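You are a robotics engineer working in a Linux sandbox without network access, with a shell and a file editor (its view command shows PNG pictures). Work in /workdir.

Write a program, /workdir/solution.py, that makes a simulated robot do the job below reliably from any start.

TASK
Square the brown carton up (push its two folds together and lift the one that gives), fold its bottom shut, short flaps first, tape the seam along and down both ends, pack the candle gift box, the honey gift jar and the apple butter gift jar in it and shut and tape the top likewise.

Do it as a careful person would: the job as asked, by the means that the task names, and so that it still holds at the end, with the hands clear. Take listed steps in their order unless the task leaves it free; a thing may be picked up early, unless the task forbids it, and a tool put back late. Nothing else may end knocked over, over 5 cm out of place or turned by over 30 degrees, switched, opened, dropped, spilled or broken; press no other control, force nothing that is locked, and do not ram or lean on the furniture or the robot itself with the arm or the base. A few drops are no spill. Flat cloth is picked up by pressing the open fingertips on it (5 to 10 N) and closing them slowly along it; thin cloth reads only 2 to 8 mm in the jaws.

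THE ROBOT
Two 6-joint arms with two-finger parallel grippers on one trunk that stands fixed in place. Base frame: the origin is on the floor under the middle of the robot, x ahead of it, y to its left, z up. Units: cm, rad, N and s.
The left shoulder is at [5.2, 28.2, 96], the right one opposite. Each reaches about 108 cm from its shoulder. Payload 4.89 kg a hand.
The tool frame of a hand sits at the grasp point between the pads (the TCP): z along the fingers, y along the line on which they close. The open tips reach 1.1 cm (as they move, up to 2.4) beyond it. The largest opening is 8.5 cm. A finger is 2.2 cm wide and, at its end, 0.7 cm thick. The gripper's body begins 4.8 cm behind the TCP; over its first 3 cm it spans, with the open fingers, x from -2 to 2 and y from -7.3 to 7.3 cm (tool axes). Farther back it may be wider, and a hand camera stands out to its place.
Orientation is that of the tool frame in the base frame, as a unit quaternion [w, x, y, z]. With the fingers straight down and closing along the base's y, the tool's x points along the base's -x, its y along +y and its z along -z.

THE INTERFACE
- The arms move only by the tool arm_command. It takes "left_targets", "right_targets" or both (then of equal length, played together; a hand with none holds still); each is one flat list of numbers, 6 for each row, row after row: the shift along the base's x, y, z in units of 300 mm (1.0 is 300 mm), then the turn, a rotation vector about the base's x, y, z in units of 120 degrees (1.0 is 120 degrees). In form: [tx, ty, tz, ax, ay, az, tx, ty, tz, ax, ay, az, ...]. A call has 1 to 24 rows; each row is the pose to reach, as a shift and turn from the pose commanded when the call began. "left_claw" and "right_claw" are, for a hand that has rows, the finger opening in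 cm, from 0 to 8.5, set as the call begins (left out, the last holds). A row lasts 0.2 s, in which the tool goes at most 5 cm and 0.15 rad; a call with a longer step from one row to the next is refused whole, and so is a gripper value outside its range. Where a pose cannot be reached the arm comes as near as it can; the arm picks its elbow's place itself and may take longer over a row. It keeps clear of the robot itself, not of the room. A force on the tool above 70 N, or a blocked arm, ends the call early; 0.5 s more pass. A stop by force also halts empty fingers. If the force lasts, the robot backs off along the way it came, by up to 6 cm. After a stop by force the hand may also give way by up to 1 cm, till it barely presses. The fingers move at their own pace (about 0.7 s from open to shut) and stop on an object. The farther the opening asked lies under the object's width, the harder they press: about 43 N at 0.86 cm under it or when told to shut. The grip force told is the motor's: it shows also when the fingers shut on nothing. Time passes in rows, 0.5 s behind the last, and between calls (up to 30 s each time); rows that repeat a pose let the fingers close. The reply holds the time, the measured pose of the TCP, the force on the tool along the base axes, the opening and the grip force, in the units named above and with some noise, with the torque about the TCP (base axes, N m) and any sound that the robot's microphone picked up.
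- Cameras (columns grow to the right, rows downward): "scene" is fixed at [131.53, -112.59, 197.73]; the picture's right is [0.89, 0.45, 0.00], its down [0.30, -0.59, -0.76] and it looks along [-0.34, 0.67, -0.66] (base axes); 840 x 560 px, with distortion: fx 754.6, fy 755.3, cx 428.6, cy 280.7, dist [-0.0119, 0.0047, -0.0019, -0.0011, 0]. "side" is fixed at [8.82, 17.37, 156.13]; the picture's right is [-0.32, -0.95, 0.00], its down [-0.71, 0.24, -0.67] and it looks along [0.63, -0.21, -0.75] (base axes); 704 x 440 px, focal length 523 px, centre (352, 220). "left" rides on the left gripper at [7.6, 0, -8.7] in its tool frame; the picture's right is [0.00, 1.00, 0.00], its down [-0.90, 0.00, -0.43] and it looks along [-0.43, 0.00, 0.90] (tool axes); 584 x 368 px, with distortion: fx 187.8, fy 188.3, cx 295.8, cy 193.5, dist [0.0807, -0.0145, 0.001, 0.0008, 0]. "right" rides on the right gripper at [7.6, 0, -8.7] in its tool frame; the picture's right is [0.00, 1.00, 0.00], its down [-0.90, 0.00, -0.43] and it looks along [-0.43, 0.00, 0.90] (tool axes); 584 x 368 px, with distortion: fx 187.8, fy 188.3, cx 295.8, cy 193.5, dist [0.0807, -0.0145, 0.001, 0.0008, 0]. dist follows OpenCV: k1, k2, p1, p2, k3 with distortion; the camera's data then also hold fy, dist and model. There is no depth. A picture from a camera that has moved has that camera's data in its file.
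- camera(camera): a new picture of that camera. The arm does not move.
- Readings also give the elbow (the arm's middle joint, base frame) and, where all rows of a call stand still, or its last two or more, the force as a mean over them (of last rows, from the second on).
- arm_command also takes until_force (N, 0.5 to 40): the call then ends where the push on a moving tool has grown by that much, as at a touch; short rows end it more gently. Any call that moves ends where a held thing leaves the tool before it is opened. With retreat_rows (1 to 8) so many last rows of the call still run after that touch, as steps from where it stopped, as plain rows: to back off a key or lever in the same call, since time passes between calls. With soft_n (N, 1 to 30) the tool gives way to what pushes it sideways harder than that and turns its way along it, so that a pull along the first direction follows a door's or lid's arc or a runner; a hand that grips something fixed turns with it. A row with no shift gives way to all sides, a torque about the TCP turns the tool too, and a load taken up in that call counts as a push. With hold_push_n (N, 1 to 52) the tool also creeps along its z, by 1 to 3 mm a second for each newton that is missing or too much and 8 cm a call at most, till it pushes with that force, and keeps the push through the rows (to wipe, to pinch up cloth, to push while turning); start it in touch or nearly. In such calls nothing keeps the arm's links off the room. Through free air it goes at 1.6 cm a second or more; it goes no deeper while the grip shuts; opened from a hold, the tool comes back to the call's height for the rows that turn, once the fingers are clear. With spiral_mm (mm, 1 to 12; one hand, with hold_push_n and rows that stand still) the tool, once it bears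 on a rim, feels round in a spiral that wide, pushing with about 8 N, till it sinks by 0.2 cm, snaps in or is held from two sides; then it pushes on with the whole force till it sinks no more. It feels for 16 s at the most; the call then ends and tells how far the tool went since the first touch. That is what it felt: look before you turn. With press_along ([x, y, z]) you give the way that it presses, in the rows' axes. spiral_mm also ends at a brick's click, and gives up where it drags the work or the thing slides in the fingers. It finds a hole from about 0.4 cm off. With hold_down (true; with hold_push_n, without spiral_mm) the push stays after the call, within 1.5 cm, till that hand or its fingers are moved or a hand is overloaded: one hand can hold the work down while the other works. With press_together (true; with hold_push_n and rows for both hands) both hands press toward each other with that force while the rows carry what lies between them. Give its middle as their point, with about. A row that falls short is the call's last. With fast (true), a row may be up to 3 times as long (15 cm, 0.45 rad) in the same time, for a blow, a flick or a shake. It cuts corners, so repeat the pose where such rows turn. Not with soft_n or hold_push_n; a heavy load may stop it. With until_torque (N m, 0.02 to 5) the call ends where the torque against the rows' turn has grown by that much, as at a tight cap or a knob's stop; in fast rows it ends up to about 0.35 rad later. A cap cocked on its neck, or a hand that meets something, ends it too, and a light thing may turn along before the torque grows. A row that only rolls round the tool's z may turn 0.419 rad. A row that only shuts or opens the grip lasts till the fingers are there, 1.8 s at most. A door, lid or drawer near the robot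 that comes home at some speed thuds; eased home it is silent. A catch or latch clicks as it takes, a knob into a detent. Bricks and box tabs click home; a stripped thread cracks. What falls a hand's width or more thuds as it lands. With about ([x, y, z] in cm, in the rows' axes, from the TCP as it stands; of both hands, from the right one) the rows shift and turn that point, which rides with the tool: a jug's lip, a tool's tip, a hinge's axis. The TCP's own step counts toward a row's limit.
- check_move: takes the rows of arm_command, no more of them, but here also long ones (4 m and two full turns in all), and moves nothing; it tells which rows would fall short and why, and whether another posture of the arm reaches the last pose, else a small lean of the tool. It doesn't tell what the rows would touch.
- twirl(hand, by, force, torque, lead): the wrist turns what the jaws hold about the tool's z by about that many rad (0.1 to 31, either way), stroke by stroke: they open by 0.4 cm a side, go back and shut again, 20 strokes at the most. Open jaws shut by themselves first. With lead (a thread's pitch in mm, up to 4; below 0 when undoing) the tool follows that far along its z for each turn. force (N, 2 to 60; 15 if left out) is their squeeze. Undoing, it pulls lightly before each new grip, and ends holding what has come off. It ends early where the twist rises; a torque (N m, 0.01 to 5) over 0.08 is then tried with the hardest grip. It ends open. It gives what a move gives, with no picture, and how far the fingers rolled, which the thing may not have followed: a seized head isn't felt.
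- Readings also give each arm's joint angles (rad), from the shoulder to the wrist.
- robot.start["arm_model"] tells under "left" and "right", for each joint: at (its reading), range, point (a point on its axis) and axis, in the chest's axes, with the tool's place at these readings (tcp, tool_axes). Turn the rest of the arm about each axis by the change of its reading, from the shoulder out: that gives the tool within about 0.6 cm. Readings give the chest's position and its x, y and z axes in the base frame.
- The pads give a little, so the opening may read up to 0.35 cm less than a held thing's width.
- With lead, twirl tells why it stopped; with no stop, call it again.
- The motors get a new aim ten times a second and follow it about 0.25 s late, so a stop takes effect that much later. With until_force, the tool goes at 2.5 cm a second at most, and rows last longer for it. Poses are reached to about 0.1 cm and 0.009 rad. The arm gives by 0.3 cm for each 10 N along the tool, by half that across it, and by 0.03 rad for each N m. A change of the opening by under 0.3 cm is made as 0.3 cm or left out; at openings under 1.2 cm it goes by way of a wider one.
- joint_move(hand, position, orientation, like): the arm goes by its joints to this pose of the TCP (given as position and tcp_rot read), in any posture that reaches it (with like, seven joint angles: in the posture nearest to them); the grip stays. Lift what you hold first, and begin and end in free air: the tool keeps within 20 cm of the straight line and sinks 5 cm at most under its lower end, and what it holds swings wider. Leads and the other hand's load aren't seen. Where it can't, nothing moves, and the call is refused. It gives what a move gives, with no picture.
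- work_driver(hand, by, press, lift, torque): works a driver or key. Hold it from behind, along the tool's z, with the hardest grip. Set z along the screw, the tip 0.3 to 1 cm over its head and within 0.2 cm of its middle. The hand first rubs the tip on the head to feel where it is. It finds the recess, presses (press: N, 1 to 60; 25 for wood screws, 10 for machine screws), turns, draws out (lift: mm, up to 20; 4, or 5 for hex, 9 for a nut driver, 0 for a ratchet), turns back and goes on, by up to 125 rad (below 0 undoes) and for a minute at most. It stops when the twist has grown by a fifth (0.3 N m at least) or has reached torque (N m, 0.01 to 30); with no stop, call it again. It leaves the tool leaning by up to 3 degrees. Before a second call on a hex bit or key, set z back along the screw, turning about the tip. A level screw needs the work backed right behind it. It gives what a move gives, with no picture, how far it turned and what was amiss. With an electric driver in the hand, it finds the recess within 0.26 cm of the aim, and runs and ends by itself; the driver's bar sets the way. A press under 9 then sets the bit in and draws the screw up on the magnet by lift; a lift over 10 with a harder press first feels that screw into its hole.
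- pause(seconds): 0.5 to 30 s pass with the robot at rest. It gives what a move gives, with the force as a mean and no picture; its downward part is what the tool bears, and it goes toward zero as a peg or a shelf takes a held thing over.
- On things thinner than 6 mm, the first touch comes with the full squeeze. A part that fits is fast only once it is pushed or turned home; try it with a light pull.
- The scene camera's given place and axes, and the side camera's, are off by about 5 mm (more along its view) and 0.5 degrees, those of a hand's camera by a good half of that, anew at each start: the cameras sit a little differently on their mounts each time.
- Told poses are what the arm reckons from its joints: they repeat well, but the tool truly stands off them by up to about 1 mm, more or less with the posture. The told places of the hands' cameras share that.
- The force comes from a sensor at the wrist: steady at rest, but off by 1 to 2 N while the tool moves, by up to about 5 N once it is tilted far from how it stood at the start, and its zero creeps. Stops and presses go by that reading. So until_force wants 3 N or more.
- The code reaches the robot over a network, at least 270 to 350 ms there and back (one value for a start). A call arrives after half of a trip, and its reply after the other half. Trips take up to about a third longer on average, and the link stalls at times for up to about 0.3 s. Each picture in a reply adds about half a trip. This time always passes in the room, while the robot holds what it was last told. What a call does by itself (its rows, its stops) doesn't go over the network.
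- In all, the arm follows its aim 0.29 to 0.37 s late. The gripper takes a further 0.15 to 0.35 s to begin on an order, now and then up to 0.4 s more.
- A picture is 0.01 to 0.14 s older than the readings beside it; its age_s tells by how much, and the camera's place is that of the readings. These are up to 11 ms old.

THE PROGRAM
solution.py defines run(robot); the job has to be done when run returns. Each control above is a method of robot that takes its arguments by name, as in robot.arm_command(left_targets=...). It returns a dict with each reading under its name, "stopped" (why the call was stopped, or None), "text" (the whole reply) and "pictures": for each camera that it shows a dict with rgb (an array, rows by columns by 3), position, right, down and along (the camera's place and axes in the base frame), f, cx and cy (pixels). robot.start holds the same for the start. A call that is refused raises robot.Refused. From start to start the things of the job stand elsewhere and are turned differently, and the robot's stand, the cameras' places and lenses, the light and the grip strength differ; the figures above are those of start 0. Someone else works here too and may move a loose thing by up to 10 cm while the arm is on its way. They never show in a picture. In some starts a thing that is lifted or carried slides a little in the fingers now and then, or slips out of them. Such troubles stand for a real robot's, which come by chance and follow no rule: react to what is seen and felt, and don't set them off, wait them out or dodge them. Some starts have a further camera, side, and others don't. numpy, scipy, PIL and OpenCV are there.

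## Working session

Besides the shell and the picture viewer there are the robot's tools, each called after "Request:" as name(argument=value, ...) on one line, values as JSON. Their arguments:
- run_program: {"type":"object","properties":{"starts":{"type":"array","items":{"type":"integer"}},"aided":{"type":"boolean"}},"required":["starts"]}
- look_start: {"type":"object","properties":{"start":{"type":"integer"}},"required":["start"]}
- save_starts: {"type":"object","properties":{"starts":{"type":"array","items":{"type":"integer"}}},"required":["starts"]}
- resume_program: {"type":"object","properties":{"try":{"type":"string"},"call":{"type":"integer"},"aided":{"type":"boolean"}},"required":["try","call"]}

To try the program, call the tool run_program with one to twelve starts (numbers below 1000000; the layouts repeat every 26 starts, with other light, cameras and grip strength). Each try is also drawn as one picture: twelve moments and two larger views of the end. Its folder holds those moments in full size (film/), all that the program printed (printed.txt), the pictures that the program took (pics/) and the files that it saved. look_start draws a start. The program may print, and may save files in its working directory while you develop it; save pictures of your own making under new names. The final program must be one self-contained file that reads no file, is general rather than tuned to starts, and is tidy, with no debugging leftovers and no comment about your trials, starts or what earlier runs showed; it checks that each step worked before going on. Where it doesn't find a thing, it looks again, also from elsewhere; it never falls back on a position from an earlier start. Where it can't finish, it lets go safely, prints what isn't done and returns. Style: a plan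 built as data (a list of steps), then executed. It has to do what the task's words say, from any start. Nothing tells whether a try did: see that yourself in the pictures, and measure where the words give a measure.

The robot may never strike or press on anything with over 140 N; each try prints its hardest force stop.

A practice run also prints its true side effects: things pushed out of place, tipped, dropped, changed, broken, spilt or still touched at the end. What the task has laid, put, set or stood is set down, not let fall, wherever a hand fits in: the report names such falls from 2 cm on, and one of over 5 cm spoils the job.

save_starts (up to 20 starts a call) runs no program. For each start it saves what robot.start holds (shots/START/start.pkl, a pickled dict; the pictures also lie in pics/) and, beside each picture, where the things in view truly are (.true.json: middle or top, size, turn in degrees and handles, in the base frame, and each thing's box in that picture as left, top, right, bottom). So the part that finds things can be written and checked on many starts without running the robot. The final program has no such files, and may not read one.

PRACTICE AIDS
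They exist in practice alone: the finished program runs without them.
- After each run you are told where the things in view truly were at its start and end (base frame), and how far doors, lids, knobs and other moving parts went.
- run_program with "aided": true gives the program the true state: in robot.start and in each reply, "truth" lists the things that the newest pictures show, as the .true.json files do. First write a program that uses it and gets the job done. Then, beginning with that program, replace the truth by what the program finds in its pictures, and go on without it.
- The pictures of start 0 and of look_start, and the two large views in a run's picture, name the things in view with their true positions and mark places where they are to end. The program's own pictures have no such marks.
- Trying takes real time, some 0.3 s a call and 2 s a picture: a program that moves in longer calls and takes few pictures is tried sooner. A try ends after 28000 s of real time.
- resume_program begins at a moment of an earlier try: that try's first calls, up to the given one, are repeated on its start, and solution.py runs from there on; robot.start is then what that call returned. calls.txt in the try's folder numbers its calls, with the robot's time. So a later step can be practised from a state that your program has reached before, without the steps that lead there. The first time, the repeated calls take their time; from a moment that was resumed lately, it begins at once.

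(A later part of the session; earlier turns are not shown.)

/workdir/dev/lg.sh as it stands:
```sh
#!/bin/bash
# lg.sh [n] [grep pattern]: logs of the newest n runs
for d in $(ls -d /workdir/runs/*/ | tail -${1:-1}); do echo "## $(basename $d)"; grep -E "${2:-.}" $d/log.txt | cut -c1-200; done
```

Request:
run_program(starts=[1,5,7,11,14,17,19,20], aided=true)

```text
start 1: the program ran to its end; ended at 1775 s after 676 calls; force stops 0; side effects: none; picture: runs/120_start1/film.png
truly, at the start (base frame, cm): brown carton middle [83.2, -16.5, 74.2], turned -55.0 degrees; candle gift box middle [78.0, 6.9, 75.6], turned 0.0 degrees; brown carton inside top [79.1, -19.4, 81.8], turned -55.0 degrees; honey gift jar middle [52.8, -12.4, 77.0], turned 55.0 degrees; apple butter gift jar middle [55.9, 9.8, 77.0], turned -60.0 degrees; brown carton back bottom flap middle [84.2, -34.2, 75.1], turned to 0.0 degrees (shut 90.0, open 0.0); brown carton right bottom flap middle [86.5, -36.8, 74.4], turned to -0.0 degrees (shut 90.0, open 0.0); brown carton front bottom flap middle [75.5, -21.9, 74.2], turned to 0.0 degrees (shut 90.0, open 0.0); brown carton left bottom flap middle [73.8, -18.8, 74.8], turned to 0.0 degrees (shut 90.0, open 0.0); brown carton back wall middle [91.8, -28.8, 75.1], turned to 178.0 degrees (shut 90.0, open 0.0); brown carton right wall middle [93.9, -31.6, 74.4], turned to 2.0 degrees (shut 90.0, open 0.0); brown carton left wall middle [81.2, -13.6, 74.8], turned to 2.0 degrees (shut 90.0, open 0.0)
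truly, at the end (base frame, cm): brown carton middle [60.8, -13.0, 87.1], turned -45.0 degrees; candle gift box middle [77.9, 22.0, 75.6], turned 0.0 degrees; brown carton inside top [66.2, -7.5, 92.1], turned -45.0 degrees; honey gift jar middle [35.8, 10.1, 77.0], turned 76.0 degrees; apple butter gift jar middle [55.8, 22.0, 77.0], turned -40.0 degrees; brown carton left bottom flap middle [61.1, -2.4, 92.3], turned to 90.9 degrees (shut 90.0, open 0.0); brown carton left wall middle [58.4, 0.3, 87.1], turned to 89.3 degrees (shut 90.0, open 0.0); brown carton front bottom flap middle [63.5, -10.3, 92.7], turned to 90.3 degrees (shut 90.0, open 0.0); brown carton back bottom flap middle [69.1, -4.9, 92.7], turned to 90.4 degrees (shut 90.0, open 0.0); red tape gun middle [96.7, -34.7, 76.9], turned 61.0 degrees; brown carton left top flap middle [58.4, 0.3, 78.2], turned to 0.3 degrees (shut 90.0, open 0.0); brown carton back wall middle [71.8, -2.2, 87.1], turned to 90.7 degrees (shut 90.0, open 0.0); brown carton right bottom flap middle [71.6, -12.7, 92.2], turned to 91.4 degrees (shut 90.0, open 0.0); brown carton back top flap middle [71.7, -2.2, 77.8], turned to 1.0 degrees (shut 90.0, open 0.0); brown carton front top flap middle [60.9, -12.9, 77.8], turned to 0.4 degrees (shut 90.0, open 0.0); brown carton right wall middle [74.2, -15.4, 87.1], turned to 89.3 degrees (shut 90.0, open 0.0)
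truly, parts that move: brown carton back bottom flap turns from 90 (shut) to 0 (open) degrees: 0 at the start, 0 to 90.4 on the way, 90.4 at the end; brown carton right bottom flap turns from 90 (shut) to 0 (open) degrees: -0 at the start, -0 to 151.1 on the way, 91.4 at the end; brown carton front bottom flap turns from 90 (shut) to 0 (open) degrees: 0 at the start, 0 to 90.4 on the way, 90.3 at the end; brown carton left bottom flap turns from 90 (shut) to 0 (open) degrees: 0 at the start, 0 to 148.5 on the way, 90.9 at the end; brown carton back wall turns from 90 (shut) to 0 (open) degrees: 178 at the start, 46.1 to 178 on the way, 90.7 at the end; brown carton right wall turns from 90 (shut) to 0 (open) degrees: 2 at the start, 2 to 133.9 on the way, 89.3 at the end; brown carton left wall turns from 90 (shut) to 0 (open) degrees: 2 at the start, 2 to 133.9 on the way, 89.3 at the end; brown carton right top flap turns from 90 (shut) to 0 (open) degrees: -0 at the start, -0 to 1.5 on the way, 1.5 at the end

start 5: the program ran to its end; ended at 1514 s after 636 calls; force stops 0; side effects: none; picture: runs/120_start5/film.png
truly, at the start (base frame, cm): brown carton middle [74.1, -10.1, 74.2], turned -44.0 degrees; candle gift box middle [66.8, 16.4, 75.6], turned -161.0 degrees; brown carton inside top [70.6, -13.6, 81.8], turned -44.0 degrees; honey gift jar middle [70.0, 31.6, 77.0], turned 102.0 degrees; apple butter gift jar middle [50.4, 12.0, 77.0], turned -52.0 degrees; brown carton left bottom flap middle [65.3, -14.1, 74.8], turned to 0.0 degrees (shut 90.0, open 0.0); brown carton front bottom flap middle [67.5, -16.8, 74.2], turned to 0.0 degrees (shut 90.0, open 0.0); brown carton back bottom flap middle [78.2, -27.3, 75.1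], turned to 0.0 degrees (shut 90.0, open 0.0); brown carton left wall middle [71.6, -7.6, 74.8], turned to 2.0 degrees (shut 90.0, open 0.0); brown carton right bottom flap middle [81.0, -29.5, 74.4], turned to -0.0 degrees (shut 90.0, open 0.0); brown carton back wall middle [84.8, -20.6, 75.1], turned to 178.0 degrees (shut 90.0, open 0.0); brown carton right wall middle [87.3, -23.0, 74.4], turned to 2.0 degrees (shut 90.0, open 0.0); brown carton left top flap middle [77.8, -1.2, 74.8], turned to 0.0 degrees (shut 90.0, open 0.0); brown carton front top flap middle [80.6, -3.4, 74.2], turned to 0.0 degrees (shut 90.0, open 0.0)
truly, at the end (base frame, cm): brown carton middle [61.3, -10.3, 87.1], turned -45.0 degrees; candle gift box middle [51.9, 32.0, 75.6], turned 180.0 degrees; honey gift jar middle [70.0, 31.6, 77.0], turned 102.0 degrees; apple butter gift jar middle [41.8, 18.0, 77.0], turned -57.0 degrees; brown carton right bottom flap middle [72.1, -10.2, 92.0], turned to 94.6 degrees (shut 90.0, open 0.0); brown carton back bottom flap middle [69.7, -2.4, 92.7], turned to 90.5 degrees (shut 90.0, open 0.0); red tape gun middle [68.6, -8.6, 97.0], turned 133.0 degrees; brown carton back wall middle [72.5, 0.3, 87.1], turned to 91.4 degrees (shut 90.0, open 0.0); brown carton right wall middle [74.7, -13.0, 87.1], turned to 88.6 degrees (shut 90.0, open 0.0); brown carton front bottom flap middle [64.0, -7.6, 92.7], turned to 90.4 degrees (shut 90.0, open 0.0); brown carton left bottom flap middle [61.6, 0.2, 92.2], turned to 92.4 degrees (shut 90.0, open 0.0); brown carton right top flap middle [74.7, -13.0, 78.2], turned to -0.0 degrees (shut 90.0, open 0.0); brown carton back top flap middle [72.4, 0.2, 77.8], turned to 1.1 degrees (shut 90.0, open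 0.0); brown carton left wall middle [59.0, 3.0, 87.1], turned to 88.6 degrees (shut 90.0, open 0.0); brown carton front top flap middle [61.3, -10.2, 77.8], turned to 0.2 degrees (shut 90.0, open 0.0); leaflet middle [105.5, 25.5, 87.3], turned -40.0 degrees
truly, parts that move: brown carton left bottom flap turns from 90 (shut) to 0 (open) degrees: 0 at the start, 0 to 146.1 on the way, 92.4 at the end; brown carton front bottom flap turns from 90 (shut) to 0 (open) degrees: 0 at the start, 0 to 90.4 on the way, 90.4 at the end; brown carton back bottom flap turns from 90 (shut) to 0 (open) degrees: 0 at the start, 0 to 90.5 on the way, 90.5 at the end; brown carton left wall turns from 90 (shut) to 0 (open) degrees: 2 at the start, 2 to 133.4 on the way, 88.6 at the end; brown carton right bottom flap turns from 90 (shut) to 0 (open) degrees: -0 at the start, -0 to 155.3 on the way, 94.6 at the end; brown carton back wall turns from 90 (shut) to 0 (open) degrees: 178 at the start, 46.6 to 178 on the way, 91.4 at the end; brown carton right wall turns from 90 (shut) to 0 (open) degrees: 2 at the start, 2 to 133.4 on the way, 88.6 at the end; brown carton left top flap turns from 90 (shut) to 0 (open) degrees: 0 at the start, 0 to 0 on the way, 0 at the end

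start 7: the program ran to its end; ended at 887 s after 345 calls; force stops 0; side effects: none; picture: runs/120_start7/film.png
truly, at the start (base frame, cm): brown carton middle [81.8, -18.4, 74.2], turned -38.0 degrees; candle gift box middle [78.0, 9.3, 75.6], turned 51.0 degrees; brown carton inside top [78.8, -22.4, 81.8], turned -38.0 degrees; honey gift jar middle [54.8, 8.7, 77.0], turned 113.0 degrees; apple butter gift jar middle [65.8, 1.8, 77.0], turned -21.0 degrees; brown carton left bottom flap middle [73.5, -23.4, 74.8], turned to 0.0 degrees (shut 90.0, open 0.0); brown carton front bottom flap middle [76.1, -25.9, 74.2], turned to 0.0 degrees (shut 90.0, open 0.0); brown carton left wall middle [79.0, -16.3, 74.8], turned to 2.0 degrees (shut 90.0, open 0.0); brown carton back bottom flap middle [87.9, -35.0, 75.1], turned to 0.0 degrees (shut 90.0, open 0.0); brown carton back wall middle [93.7, -27.6, 75.1], turned to 178.0 degrees (shut 90.0, open 0.0)
truly, at the end (base frame, cm): brown carton middle [62.4, -10.5, 87.1], turned -46.0 degrees; candle gift box middle [88.4, 20.3, 75.6], turned 30.0 degrees; brown carton inside top [68.0, -5.2, 92.1], turned -46.0 degrees; honey gift jar middle [58.1, 24.1, 77.0], turned 175.0 degrees; apple butter gift jar middle [70.0, 26.1, 77.0], turned -1.0 degrees; red tape gun middle [83.5, -33.0, 76.6], turned 134.0 degrees; brown carton right wall middle [75.8, -13.4, 87.1], turned to 88.5 degrees (shut 90.0, open 0.0); brown carton right top flap middle [75.8, -13.4, 78.2], turned to -0.0 degrees (shut 90.0, open 0.0); brown carton left wall middle [60.4, 2.8, 87.1], turned to 88.5 degrees (shut 90.0, open 0.0)
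truly, parts that move: brown carton left bottom flap turns from 90 (shut) to 0 (open) degrees: 0 at the start, 0 to 151.3 on the way, 91.8 at the end; brown carton front bottom flap turns from 90 (shut) to 0 (open) degrees: 0 at the start, 0 to 90.4 on the way, 90.3 at the end; brown carton left wall turns from 90 (shut) to 0 (open) degrees: 2 at the start, 2 to 134.2 on the way, 88.5 at the end; brown carton back bottom flap turns from 90 (shut) to 0 (open) degrees: 0 at the start, 0 to 90.4 on the way, 90.3 at the end; brown carton back wall turns from 90 (shut) to 0 (open) degrees: 178 at the start, 45.8 to 178 on the way, 91.5 at the end; brown carton back top flap turns from 90 (shut) to 0 (open) degrees: 0 at the start, -0.1 to 1.4 on the way, 1 at the end; brown carton front top flap turns from 90 (shut) to 0 (open) degrees: 0 at the start, -0.2 to 1 on the way, 0.1 at the end; brown carton left top flap turns from 90 (shut) to 0 (open) degrees: 0 at the start, 0 to 0.4 on the way, 0.4 at the end

start 11: the program ran to its end; ended at 1073 s after 453 calls; force stops 0; side effects: gift gun on the floor; picture: runs/120_start11/film.png
truly, at the start (base frame, cm): brown carton middle [76.7, -12.5, 74.2], turned -37.0 degrees; candle gift box middle [59.9, 10.0, 75.6], turned -35.0 degrees; brown carton inside top [73.7, -16.4, 81.8], turned -37.0 degrees; honey gift jar middle [64.0, 26.8, 77.0], turned 2.0 degrees; apple butter gift jar middle [49.7, -5.1, 77.0], turned 83.0 degrees; brown carton front bottom flap middle [71.1, -19.9, 74.2], turned to 0.0 degrees (shut 90.0, open 0.0); brown carton left bottom flap middle [68.5, -17.5, 74.8], turned to 0.0 degrees (shut 90.0, open 0.0); brown carton back bottom flap middle [83.0, -29.0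, 75.1], turned to 0.0 degrees (shut 90.0, open 0.0); brown carton right bottom flap middle [86.0, -30.8, 74.4], turned to -0.0 degrees (shut 90.0, open 0.0); brown carton left wall middle [73.9, -10.3, 74.8], turned to 2.0 degrees (shut 90.0, open 0.0); brown carton back wall middle [88.7, -21.5, 75.1], turned to 178.0 degrees (shut 90.0, open 0.0); brown carton right wall middle [91.5, -23.7, 74.4], turned to 2.0 degrees (shut 90.0, open 0.0); brown carton left top flap middle [79.4, -3.2, 74.8], turned to 0.0 degrees (shut 90.0, open 0.0); brown carton front top flap middle [82.4, -5.0, 74.2], turned to 0.0 degrees (shut 90.0, open 0.0); brown carton back top flap middle [94.4, -14.1, 75.1], turned to 0.0 degrees (shut 90.0, open 0.0)
truly, at the end (base frame, cm): brown carton middle [62.3, -15.3, 87.1], turned -43.0 degrees; candle gift box middle [46.0, 26.1, 75.6], turned 0.0 degrees; brown carton inside top [67.5, -9.6, 92.1], turned -43.0 degrees; honey gift jar middle [64.0, 26.8, 77.0], turned 2.0 degrees; apple butter gift jar middle [29.4, 15.1, 77.0], turned 27.0 degrees; brown carton right bottom flap middle [73.0, -14.6, 92.2], turned to 91.6 degrees (shut 90.0, open 0.0); brown carton back bottom flap middle [70.2, -6.8, 92.7], turned to 90.4 degrees (shut 90.0, open 0.0); brown carton right wall middle [75.8, -17.2, 87.1], turned to 89.5 degrees (shut 90.0, open 0.0); brown carton back wall middle [72.8, -4.0, 87.1], turned to 90.5 degrees (shut 90.0, open 0.0); brown carton front bottom flap middle [64.9, -12.5, 92.7], turned to 90.4 degrees (shut 90.0, open 0.0); brown carton left bottom flap middle [62.1, -4.7, 92.1], turned to 93.7 degrees (shut 90.0, open 0.0); brown carton right top flap middle [75.8, -17.2, 78.2], turned to 0.0 degrees (shut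 90.0, open 0.0); brown carton back top flap middle [72.7, -4.1, 77.8], turned to 1.8 degrees (shut 90.0, open 0.0); brown carton left wall middle [59.3, -2.1, 87.1], turned to 89.5 degrees (shut 90.0, open 0.0); brown carton front top flap middle [62.3, -15.3, 77.8], turned to 0.2 degrees (shut 90.0, open 0.0); leaflet middle [107.7, 15.7, 87.3], turned -50.0 degrees
truly, parts that move: brown carton front bottom flap turns from 90 (shut) to 0 (open) degrees: 0 at the start, 0 to 90.5 on the way, 90.4 at the end; brown carton left bottom flap turns from 90 (shut) to 0 (open) degrees: 0 at the start, 0 to 154.3 on the way, 93.7 at the end; brown carton back bottom flap turns from 90 (shut) to 0 (open) degrees: 0 at the start, 0 to 90.4 on the way, 90.4 at the end; brown carton right bottom flap turns from 90 (shut) to 0 (open) degrees: -0 at the start, -0.1 to 146.2 on the way, 91.6 at the end; brown carton left wall turns from 90 (shut) to 0 (open) degrees: 2 at the start, 2 to 133.7 on the way, 89.5 at the end; brown carton back wall turns from 90 (shut) to 0 (open) degrees: 178 at the start, 46.3 to 178 on the way, 90.5 at the end; brown carton right wall turns from 90 (shut) to 0 (open) degrees: 2 at the start, 2 to 133.7 on the way, 89.5 at the end; brown carton left top flap turns from 90 (shut) to 0 (open) degrees: 0 at the start, 0 to 0.4 on the way, 0.3 at the end

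start 14: the program ran to its end; ended at 1755 s after 662 calls; force stops 0; side effects: none; picture: runs/120_start14/film.png
truly, at the start (base frame, cm): brown carton middle [75.4, -15.4, 74.2], turned 32.0 degrees; candle gift box middle [68.3, 13.6, 75.6], turned 100.0 degrees; brown carton inside top [78.1, -19.6, 81.8], turned 32.0 degrees; honey gift jar middle [37.7, 12.0, 77.0], turned 108.0 degrees; apple butter gift jar middle [59.9, -4.2, 77.0], turned -141.0 degrees; brown carton left top flap middle [67.6, -9.7, 74.8], turned to 0.0 degrees (shut 90.0, open 0.0); brown carton front top flap middle [70.4, -7.5, 74.2], turned to 0.0 degrees (shut 90.0, open 0.0); brown carton left wall middle [72.4, -17.3, 74.8], turned to 2.0 degrees (shut 90.0, open 0.0); brown carton back top flap middle [83.0, 0.5, 75.1], turned to 0.0 degrees (shut 90.0, open 0.0); brown carton left bottom flap middle [77.3, -24.9, 74.8], turned to 0.0 degrees (shut 90.0, open 0.0); brown carton right top flap middle [86.2, 2.1, 74.4], turned to -0.0 degrees (shut 90.0, open 0.0)
truly, at the end (base frame, cm): brown carton middle [60.8, -12.4, 87.1], turned -45.0 degrees; candle gift box middle [76.2, 27.9, 75.6], turned -179.0 degrees; brown carton inside top [66.2, -6.9, 92.1], turned -45.0 degrees; honey gift jar middle [37.7, 12.0, 77.0], turned 108.0 degrees; apple butter gift jar middle [58.2, 22.0, 77.0], turned -100.0 degrees; brown carton left bottom flap middle [61.0, -1.9, 92.3], turned to 90.8 degrees (shut 90.0, open 0.0); brown carton left wall middle [58.4, 0.8, 87.1], turned to 88.7 degrees (shut 90.0, open 0.0); brown carton front bottom flap middle [63.5, -9.7, 92.7], turned to 90.3 degrees (shut 90.0, open 0.0); brown carton back bottom flap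 middle [69.2, -4.4, 92.7], turned to 90.4 degrees (shut 90.0, open 0.0); red tape gun middle [106.7, -29.9, 76.9], turned 39.0 degrees; brown carton left top flap middle [58.4, 0.8, 78.2], turned to 0.4 degrees (shut 90.0, open 0.0); brown carton back wall middle [71.8, -1.7, 87.1], turned to 91.3 degrees (shut 90.0, open 0.0); brown carton right bottom flap middle [71.6, -12.1, 92.1], turned to 93.2 degrees (shut 90.0, open 0.0); brown carton front top flap middle [60.9, -12.3, 77.8], turned to 0.7 degrees (shut 90.0, open 0.0); brown carton back top flap middle [71.8, -1.7, 77.8], turned to 1.0 degrees (shut 90.0, open 0.0); brown carton right wall middle [74.3, -14.9, 87.1], turned to 88.7 degrees (shut 90.0, open 0.0)
truly, parts that move: brown carton left top flap turns from 90 (shut) to 0 (open) degrees: 0 at the start, 0 to 0.4 on the way, 0.4 at the end; brown carton front top flap turns from 90 (shut) to 0 (open) degrees: 0 at the start, 0 to 1.8 on the way, 0.7 at the end; brown carton left wall turns from 90 (shut) to 0 (open) degrees: 2 at the start, 2 to 134 on the way, 88.7 at the end; brown carton back top flap turns from 90 (shut) to 0 (open) degrees: 0 at the start, -0.1 to 1 on the way, 1 at the end; brown carton left bottom flap turns from 90 (shut) to 0 (open) degrees: 0 at the start, 0 to 145.8 on the way, 90.8 at the end; brown carton right top flap turns from 90 (shut) to 0 (open) degrees: -0 at the start, -0.1 to 0.3 on the way, 0.3 at the end; brown carton front bottom flap turns from 90 (shut) to 0 (open) degrees: 0 at the start, 0 to 90.4 on the way, 90.3 at the end; brown carton back bottom flap turns from 90 (shut) to 0 (open) degrees: 0 at the start, 0 to 90.4 on the way, 90.4 at the end

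start 17: the program ran to its end; ended at 797 s after 311 calls; force stops 0; side effects: none; picture: runs/120_start17/film.png
truly, at the start (base frame, cm): brown carton middle [77.2, -8.2, 74.2], turned -56.0 degrees; candle gift box middle [53.6, 16.3, 75.6], turned -88.0 degrees; brown carton inside top [73.1, -10.9, 81.8], turned -56.0 degrees; honey gift jar middle [43.5, 8.3, 77.0], turned -163.0 degrees; apple butter gift jar middle [64.2, 10.2, 77.0], turned -156.0 degrees; brown carton back bottom flap middle [77.8, -25.8, 75.1], turned to 0.0 degrees (shut 90.0, open 0.0); brown carton right bottom flap middle [80.1, -28.5, 74.4], turned to -0.0 degrees (shut 90.0, open 0.0); brown carton front bottom flap middle [69.4, -13.4, 74.2], turned to 0.0 degrees (shut 90.0, open 0.0); brown carton left bottom flap middle [67.8, -10.3, 74.8], turned to 0.0 degrees (shut 90.0, open 0.0); brown carton back wall middle [85.6, -20.6, 75.1], turned to 178.0 degrees (shut 90.0, open 0.0); brown carton right wall middle [87.6, -23.5, 74.4], turned to 2.0 degrees (shut 90.0, open 0.0); brown carton left wall middle [75.2, -5.3, 74.8], turned to 2.0 degrees (shut 90.0, open 0.0); brown carton back top flap middle [93.4, -15.3, 75.1], turned to 0.0 degrees (shut 90.0, open 0.0); brown carton right top flap middle [95.0, -18.4, 74.4], turned to -0.0 degrees (shut 90.0, open 0.0); brown carton front top flap middle [85.0, -2.9, 74.2], turned to 0.0 degrees (shut 90.0, open 0.0)
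truly, at the end (base frame, cm): brown carton middle [64.5, -16.2, 87.1], turned -47.0 degrees; candle gift box middle [67.5, 48.4, 75.6], turned 119.0 degrees; brown carton inside top [70.1, -10.9, 92.1], turned -47.0 degrees; honey gift jar middle [43.5, 8.4, 77.0], turned -163.0 degrees; apple butter gift jar middle [75.7, 21.9, 77.0], turned -136.0 degrees; red tape gun middle [58.5, 34.4, 77.7], turned 88.0 degrees; brown carton left wall middle [62.6, -2.9, 87.1], turned to 88.5 degrees (shut 90.0, open 0.0); brown carton left top flap middle [62.6, -2.9, 78.2], turned to -0.0 degrees (shut 90.0, open 0.0)
truly, parts that move: brown carton back bottom flap turns from 90 (shut) to 0 (open) degrees: 0 at the start, 0 to 90.4 on the way, 90.4 at the end; brown carton right bottom flap turns from 90 (shut) to 0 (open) degrees: -0 at the start, -0 to 150.3 on the way, 93.2 at the end; brown carton front bottom flap turns from 90 (shut) to 0 (open) degrees: 0 at the start, 0 to 90.6 on the way, 90.6 at the end; brown carton left bottom flap turns from 90 (shut) to 0 (open) degrees: 0 at the start, 0 to 150.6 on the way, 94.9 at the end; brown carton back wall turns from 90 (shut) to 0 (open) degrees: 178 at the start, 46.9 to 178 on the way, 91.5 at the end; brown carton right wall turns from 90 (shut) to 0 (open) degrees: 2 at the start, 2 to 133.1 on the way, 88.5 at the end; brown carton left wall turns from 90 (shut) to 0 (open) degrees: 2 at the start, 2 to 133.1 on the way, 88.5 at the end; brown carton back top flap turns from 90 (shut) to 0 (open) degrees: 0 at the start, -0.1 to 1.7 on the way, 1.2 at the end

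start 19: the program ran to its end; ended at 1845 s after 773 calls; force stops 0; side effects: gift gun on the floor; picture: runs/120_start19/film.png
truly, at the start (base frame, cm): brown carton middle [74.1, -10.8, 74.2], turned -8.0 degrees; candle gift box middle [65.9, 26.8, 75.6], turned -51.0 degrees; brown carton inside top [73.5, -15.7, 81.8], turned -8.0 degrees; honey gift jar middle [62.3, 5.5, 77.0], turned 119.0 degrees; apple butter gift jar middle [50.5, 13.0, 77.0], turned -155.0 degrees; brown carton left bottom flap middle [69.5, -19.3, 74.8], turned to 0.0 degrees (shut 90.0, open 0.0); brown carton front bottom flap middle [72.9, -20.1, 74.2], turned to 0.0 degrees (shut 90.0, open 0.0); brown carton left wall middle [70.6, -10.4, 74.8], turned to 2.0 degrees (shut 90.0, open 0.0); brown carton back bottom flap middle [87.7, -22.1, 75.1], turned to 0.0 degrees (shut 90.0, open 0.0); brown carton right bottom flap middle [91.3, -22.2, 74.4], turned to -0.0 degrees (shut 90.0, open 0.0); brown carton back wall middle [89.0, -12.8, 75.1], turned to 178.0 degrees (shut 90.0, open 0.0); brown carton left top flap middle [71.8, -1.4, 74.8], turned to 0.0 degrees (shut 90.0, open 0.0); brown carton front top flap middle [75.4, -1.5, 74.2], turned to 0.0 degrees (shut 90.0, open 0.0); leaflet middle [96.2, 19.6, 87.3], turned -44.0 degrees; brown carton back top flap middle [90.2, -3.5, 75.1], turned to 0.0 degrees (shut 90.0, open 0.0)
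truly, at the end (base frame, cm): brown carton middle [61.2, -11.9, 87.1], turned -45.0 degrees; candle gift box middle [65.9, 26.8, 75.6], turned -51.0 degrees; brown carton inside top [66.6, -6.4, 92.1], turned -45.0 degrees; honey gift jar middle [52.2, 24.0, 77.0], turned 159.0 degrees; apple butter gift jar middle [40.2, 16.0, 77.0], turned -154.0 degrees; brown carton right bottom flap middle [72.0, -11.7, 92.1], turned to 92.9 degrees (shut 90.0, open 0.0); brown carton back bottom flap middle [69.6, -4.0, 92.7], turned to 90.4 degrees (shut 90.0, open 0.0); brown carton right wall middle [74.7, -14.5, 87.1], turned to 88.2 degrees (shut 90.0, open 0.0); brown carton back wall middle [72.3, -1.3, 87.1], turned to 91.8 degrees (shut 90.0, open 0.0); brown carton front bottom flap middle [63.8, -9.2, 92.7], turned to 90.3 degrees (shut 90.0, open 0.0); brown carton left bottom flap middle [61.4, -1.5, 92.3], turned to 91.0 degrees (shut 90.0, open 0.0); brown carton right top flap middle [74.6, -14.4, 78.2], turned to 0.8 degrees (shut 90.0, open 0.0); brown carton back top flap middle [72.3, -1.3, 77.8], turned to 0.8 degrees (shut 90.0, open 0.0); brown carton left wall middle [58.8, 1.3, 87.1], turned to 88.2 degrees (shut 90.0, open 0.0); leaflet middle [96.2, 19.6, 87.3], turned -44.0 degrees; brown carton front top flap middle [61.2, -11.9, 77.8], turned to 0.6 degrees (shut 90.0, open 0.0)
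truly, parts that move: brown carton left bottom flap turns from 90 (shut) to 0 (open) degrees: 0 at the start, 0 to 147.2 on the way, 91 at the end; brown carton front bottom flap turns from 90 (shut) to 0 (open) degrees: 0 at the start, 0 to 90.4 on the way, 90.3 at the end; brown carton left wall turns from 90 (shut) to 0 (open) degrees: 2 at the start, 2 to 133.9 on the way, 88.2 at the end; brown carton back bottom flap turns from 90 (shut) to 0 (open) degrees: 0 at the start, 0 to 90.4 on the way, 90.4 at the end; brown carton right bottom flap turns from 90 (shut) to 0 (open) degrees: -0 at the start, -0.1 to 153.3 on the way, 92.9 at the end; brown carton back wall turns from 90 (shut) to 0 (open) degrees: 178 at the start, 46.1 to 178 on the way, 91.8 at the end; brown carton left top flap turns from 90 (shut) to 0 (open) degrees: 0 at the start, 0 to 0.5 on the way, 0.5 at the end; brown carton front top flap turns from 90 (shut) to 0 (open) degrees: 0 at the start, 0 to 1 on the way, 0.6 at the end

start 20: the program ran to its end; ended at 1153 s after 446 calls; force stops 0; side effects: none; picture: runs/120_start20/film.png
truly, at the start (base frame, cm): brown carton middle [76.7, -18.7, 74.2], turned -45.0 degrees; candle gift box middle [64.8, 11.7, 75.6], turned 151.0 degrees; brown carton inside top [73.2, -22.2, 81.8], turned -45.0 degrees; honey gift jar middle [75.9, 4.7, 77.0], turned 125.0 degrees; apple butter gift jar middle [63.5, -0.8, 77.0], turned 89.0 degrees; brown carton left bottom flap middle [67.9, -22.6, 74.8], turned to 0.0 degrees (shut 90.0, open 0.0); brown carton front bottom flap middle [70.1, -25.4, 74.2], turned to 0.0 degrees (shut 90.0, open 0.0); brown carton back bottom flap middle [80.7, -36.0, 75.1], turned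 to 0.0 degrees (shut 90.0, open 0.0); brown carton left wall middle [74.2, -16.3, 74.8], turned to 2.0 degrees (shut 90.0, open 0.0); brown carton right bottom flap middle [83.4, -38.2, 74.4], turned to -0.0 degrees (shut 90.0, open 0.0); brown carton back wall middle [87.3, -29.3, 75.1], turned to 178.0 degrees (shut 90.0, open 0.0); brown carton right wall middle [89.8, -31.8, 74.4], turned to 2.0 degrees (shut 90.0, open 0.0); brown carton left top flap middle [80.6, -9.9, 74.8], turned to 0.0 degrees (shut 90.0, open 0.0); brown carton front top flap middle [83.4, -12.1, 74.2], turned to 0.0 degrees (shut 90.0, open 0.0); brown carton back top flap middle [94.0, -22.7, 75.1], turned to 0.0 degrees (shut 90.0, open 0.0)
truly, at the end (base frame, cm): brown carton middle [69.6, -24.7, 87.1], turned -30.0 degrees; candle gift box middle [63.9, 24.0, 75.6], turned -180.0 degrees; brown carton inside top [73.4, -18.0, 92.1], turned -30.0 degrees; honey gift jar middle [80.2, 16.0, 77.0], turned 145.0 degrees; apple butter gift jar middle [48.0, 22.0, 77.0], turned 109.0 degrees; red tape gun middle [58.6, 4.4, 76.9], turned 106.0 degrees; brown carton left wall middle [63.9, -12.5, 87.1], turned to 89.0 degrees (shut 90.0, open 0.0); brown carton left bottom flap middle [67.1, -14.5, 92.3], turned to 90.9 degrees (shut 90.0, open 0.0); brown carton left top flap middle [63.9, -12.5, 78.2], turned to 1.4 degrees (shut 90.0, open 0.0); brown carton back wall middle [77.5, -11.5, 87.1], turned to 91.0 degrees (shut 90.0, open 0.0); brown carton back bottom flap middle [75.6, -14.8, 92.7], turned to 90.3 degrees (shut 90.0, open 0.0); brown carton back top flap middle [77.4, -11.6, 77.8], turned to 1.2 degrees (shut 90.0, open 0.0); brown carton front bottom flap middle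 [71.5, -21.4, 92.7], turned to 90.3 degrees (shut 90.0, open 0.0)
truly, parts that move: brown carton left bottom flap turns from 90 (shut) to 0 (open) degrees: 0 at the start, 0 to 150.5 on the way, 90.9 at the end; brown carton front bottom flap turns from 90 (shut) to 0 (open) degrees: 0 at the start, 0 to 90.4 on the way, 90.3 at the end; brown carton back bottom flap turns from 90 (shut) to 0 (open) degrees: 0 at the start, 0 to 90.3 on the way, 90.3 at the end; brown carton left wall turns from 90 (shut) to 0 (open) degrees: 2 at the start, 2 to 133.4 on the way, 89 at the end; brown carton right bottom flap turns from 90 (shut) to 0 (open) degrees: -0 at the start, -0.1 to 147.7 on the way, 90.3 at the end; brown carton back wall turns from 90 (shut) to 0 (open) degrees: 178 at the start, 46.6 to 178 on the way, 91 at the end; brown carton right wall turns from 90 (shut) to 0 (open) degrees: 2 at the start, 2 to 133.4 on the way, 89 at the end; brown carton left top flap turns from 90 (shut) to 0 (open) degrees: 0 at the start, 0 to 1.4 on the way, 1.4 at the end
```

```bash
cd /workdir && cp -r src src_120 && dev/lg.sh 8 '^-- |fell|Not done|^recover:|^tidy:|^tape the|letting|gauge:|let_down|do .* tip|SLIP|cannot' | cut -c1-130
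```

```text
## 120_start1
-- DROP 268 down 0.29
   fell True [37. -8.  3.] yaw -158 tilt 176 carton (array([-8.,  0.]), 5)
-- DROP 391 down 0.35
   fell True [34.  1.  5.] yaw 174 tilt 90 carton (array([-1.,  0.]), 0)
-- DROP 471 down 0.78
   fell True [41.  2.  5.] yaw 178 tilt 90 carton (array([-0., -0.]), -1)
-- DROP 550 down 0.30
   fell True [ 32. -11.   3.] yaw -160 tilt 174 carton (array([-9.,  0.]), 2)
Not done: lay the carton on its side; stand it on its bottom; spread the long top flaps; pack the candle gift box; pack the honey 
## 120_start11
tape the bottom: the tape gun has slid too far in the fingers
-- DROP 262 rise 0.29
   fell False [-22.  -0.  31.] yaw 0 tilt 90 carton (array([1., 2.]), 0)
recover: the tape gun is not to be found
recover: the tape gun is not to be found
recover: the tape gun is not to be found
recover: the tape gun is not to be found
recover: the tape gun is not to be found
Not done: tape the bottom; lay the carton on its side; stand it on its bottom; spread the long top flaps; pack the candle gift box
## 120_start14
-- DROP 261 down 0.09
   fell False [21.  1. 39.] yaw -4 tilt 90 carton (array([-7., -0.]), 3)
tidy: the right hand did not meet what it felt for
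-- DROP 470 down 0.97
   fell True [37. 13.  3.] yaw 172 tilt 0 carton (array([ 0., -0.]), -1)
-- END GRIP 536 4.3
   fell True [45. 12.  3.] yaw 83 tilt 0 carton None
-- END GRIP 583 8.3
   gauge: the tape gun has slid too far in the fingers
   do 594 let_down
   fell True [29.  8.  3.] yaw 74 tilt 176 carton (array([ 0., -0.]), 0)
Not done: lay the carton on its side; stand it on its bottom; spread the long top flaps; pack the candle gift box; pack the honey 
## 120_start17
-- DROP 234 over 0.57
   fell False [ 4. -0. 38.] yaw 0 tilt 90 carton (array([ 5., -0.]), -2)
recover: the right hand did not meet what it felt for
recover: a pose was out of reach
letting go: a pose was out of reach
recover: a pose was out of reach
letting go: a pose was out of reach
recover: a pose was out of reach
letting go: a pose was out of reach
recover: a pose was out of reach
letting go: a pose was out of reach
Not done: tape the bottom; lay the carton on its side; stand it on its bottom; spread the long top flaps; pack the candle gift box
## 120_start19
-- DROP 256 down 0.64
   fell True [30. -1.  3.] yaw -156 tilt 176 carton (array([-0.,  0.]), -2)
-- DROP 387 down 0.16
   fell True [35. 11.  3.] yaw 155 tilt 0 carton (array([-9.,  1.]), 8)
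-- DROP 471 down 0.53
   fell True [40. -5.  3.] yaw -144 tilt 176 carton (array([-0.,  0.]), 0)
-- DROP 589 down 0.91
   fell False [29.  4. 33.] yaw 87 tilt 93 carton (array([-0.,  0.]), -1)
recover: the tape gun is not to be found
recover: the tape gun is not to be found
recover: the tape gun is not to be found
recover: the tape gun is not to be found
recover: the tape gun is not to be found
Not done: tape the bottom; lay the carton on its side; stand it on its bottom; spread the long top flaps; pack the candle gift box
## 120_start20
-- DROP 256 down 0.16
   fell True [31.  2.  9.] yaw 168 tilt 90 carton (array([-5.,  0.]), 2)
-- END GRIP 321 4.4
   fell True [58.  5.  3.] yaw 75 tilt 0 carton None
-- DROP 375 rise 0.95
   fell True [-14.   6.   3.] yaw 148 tilt 0 carton None
recover: the right hand did not meet what it felt for
recover: the right hand did not meet what it felt for
recover: the right hand did not meet what it felt for
recover: the right hand did not meet what it felt for
recover: the right hand did not meet what it felt for
Not done: tape the bottom; lay the carton on its side; stand it on its bottom; spread the long top flaps; pack the candle gift box
## 120_start5
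   !! 257 attempt3._drop ['SLIP z 34 41']
cannot drop the tape gun has slipped from the right hand
-- END GRIP 352 8.2
   gauge: the tape gun has slid too far in the fingers
   do 363 let_down
   fell True [29. 13.  3.] yaw 81 tilt 176 carton (array([-0.,  0.]), 0)
-- DROP 452 over 0.70
   fell True [ 3. -1. 23.] yaw 180 tilt 90 carton (array([-0.,  1.]), 1)
recover: the tape gun is not to be found
recover: the tape gun is not to be found
recover: the tape gun is not to be found
recover: the tape gun is not to be found
recover: the tape gun is not to be found
Not done: tape the bottom; lay the carton on its side; stand it on its bottom; spread the long top flaps; pack the candle gift box
## 120_start7
-- DROP 267 down 0.42
   fell True [30. -7.  3.] yaw -155 tilt 175 carton (array([-0.,  0.]), -1)
tidy: a hand met something on its way
tidy: a hand met something on its way
tidy: the right hand did not meet what it felt for
tidy: the right hand did not meet what it felt for
tidy: the right hand did not meet what it felt for
Not done: tape the bottom; lay the carton on its side; stand it on its bottom; spread the long top flaps; pack the candle gift box
```

```bash
cd /workdir && wc -l src/* && cat dev/b.sh && cat dev/lg.sh && ls | head -50 && ls tries 2>/dev/null | tail -12
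```

```text
   158 src/1_base.py
   337 src/2_arms.py
   285 src/3_sight.py
    96 src/4_bench.py
   165 src/5_eyes.py
   282 src/6_poses.py
   235 src/7_carton.py
   200 src/8a_gifts.py
   601 src/8b_gun.py
    68 src/9_plan.py
  2427 total
#!/bin/bash
# b.sh ['{opt}' [experiment file]] -> solution.py with spy (dev); b.sh final -> plain
cd /workdir; cat src/[0-9]*.py > tmp/sol.py; cat tmp/sol.py > solution.py
if [ "$1" != final ]; then echo "OPT = ${1:-{\}}" >> solution.py; cat dev/spy.py >> solution.py; fi
if [ -n "$2" ]; then cat dev/$2 >> solution.py; fi
python3 -c "import ast;ast.parse(open('/workdir/solution.py').read())"
#!/bin/bash
# lg.sh [n] [grep pattern]: logs of the newest n runs
for d in $(ls -d /workdir/runs/*/ | tail -${1:-1}); do echo "## $(basename $d)"; grep -E "${2:-.}" $d/log.txt | cut -c1-200; done
dev
pics
runs
shots
solution.py
src
src_053
src_071
src_076
src_078
src_083
src_092
src_100
src_108
src_115
src_120
start0
tmp
```

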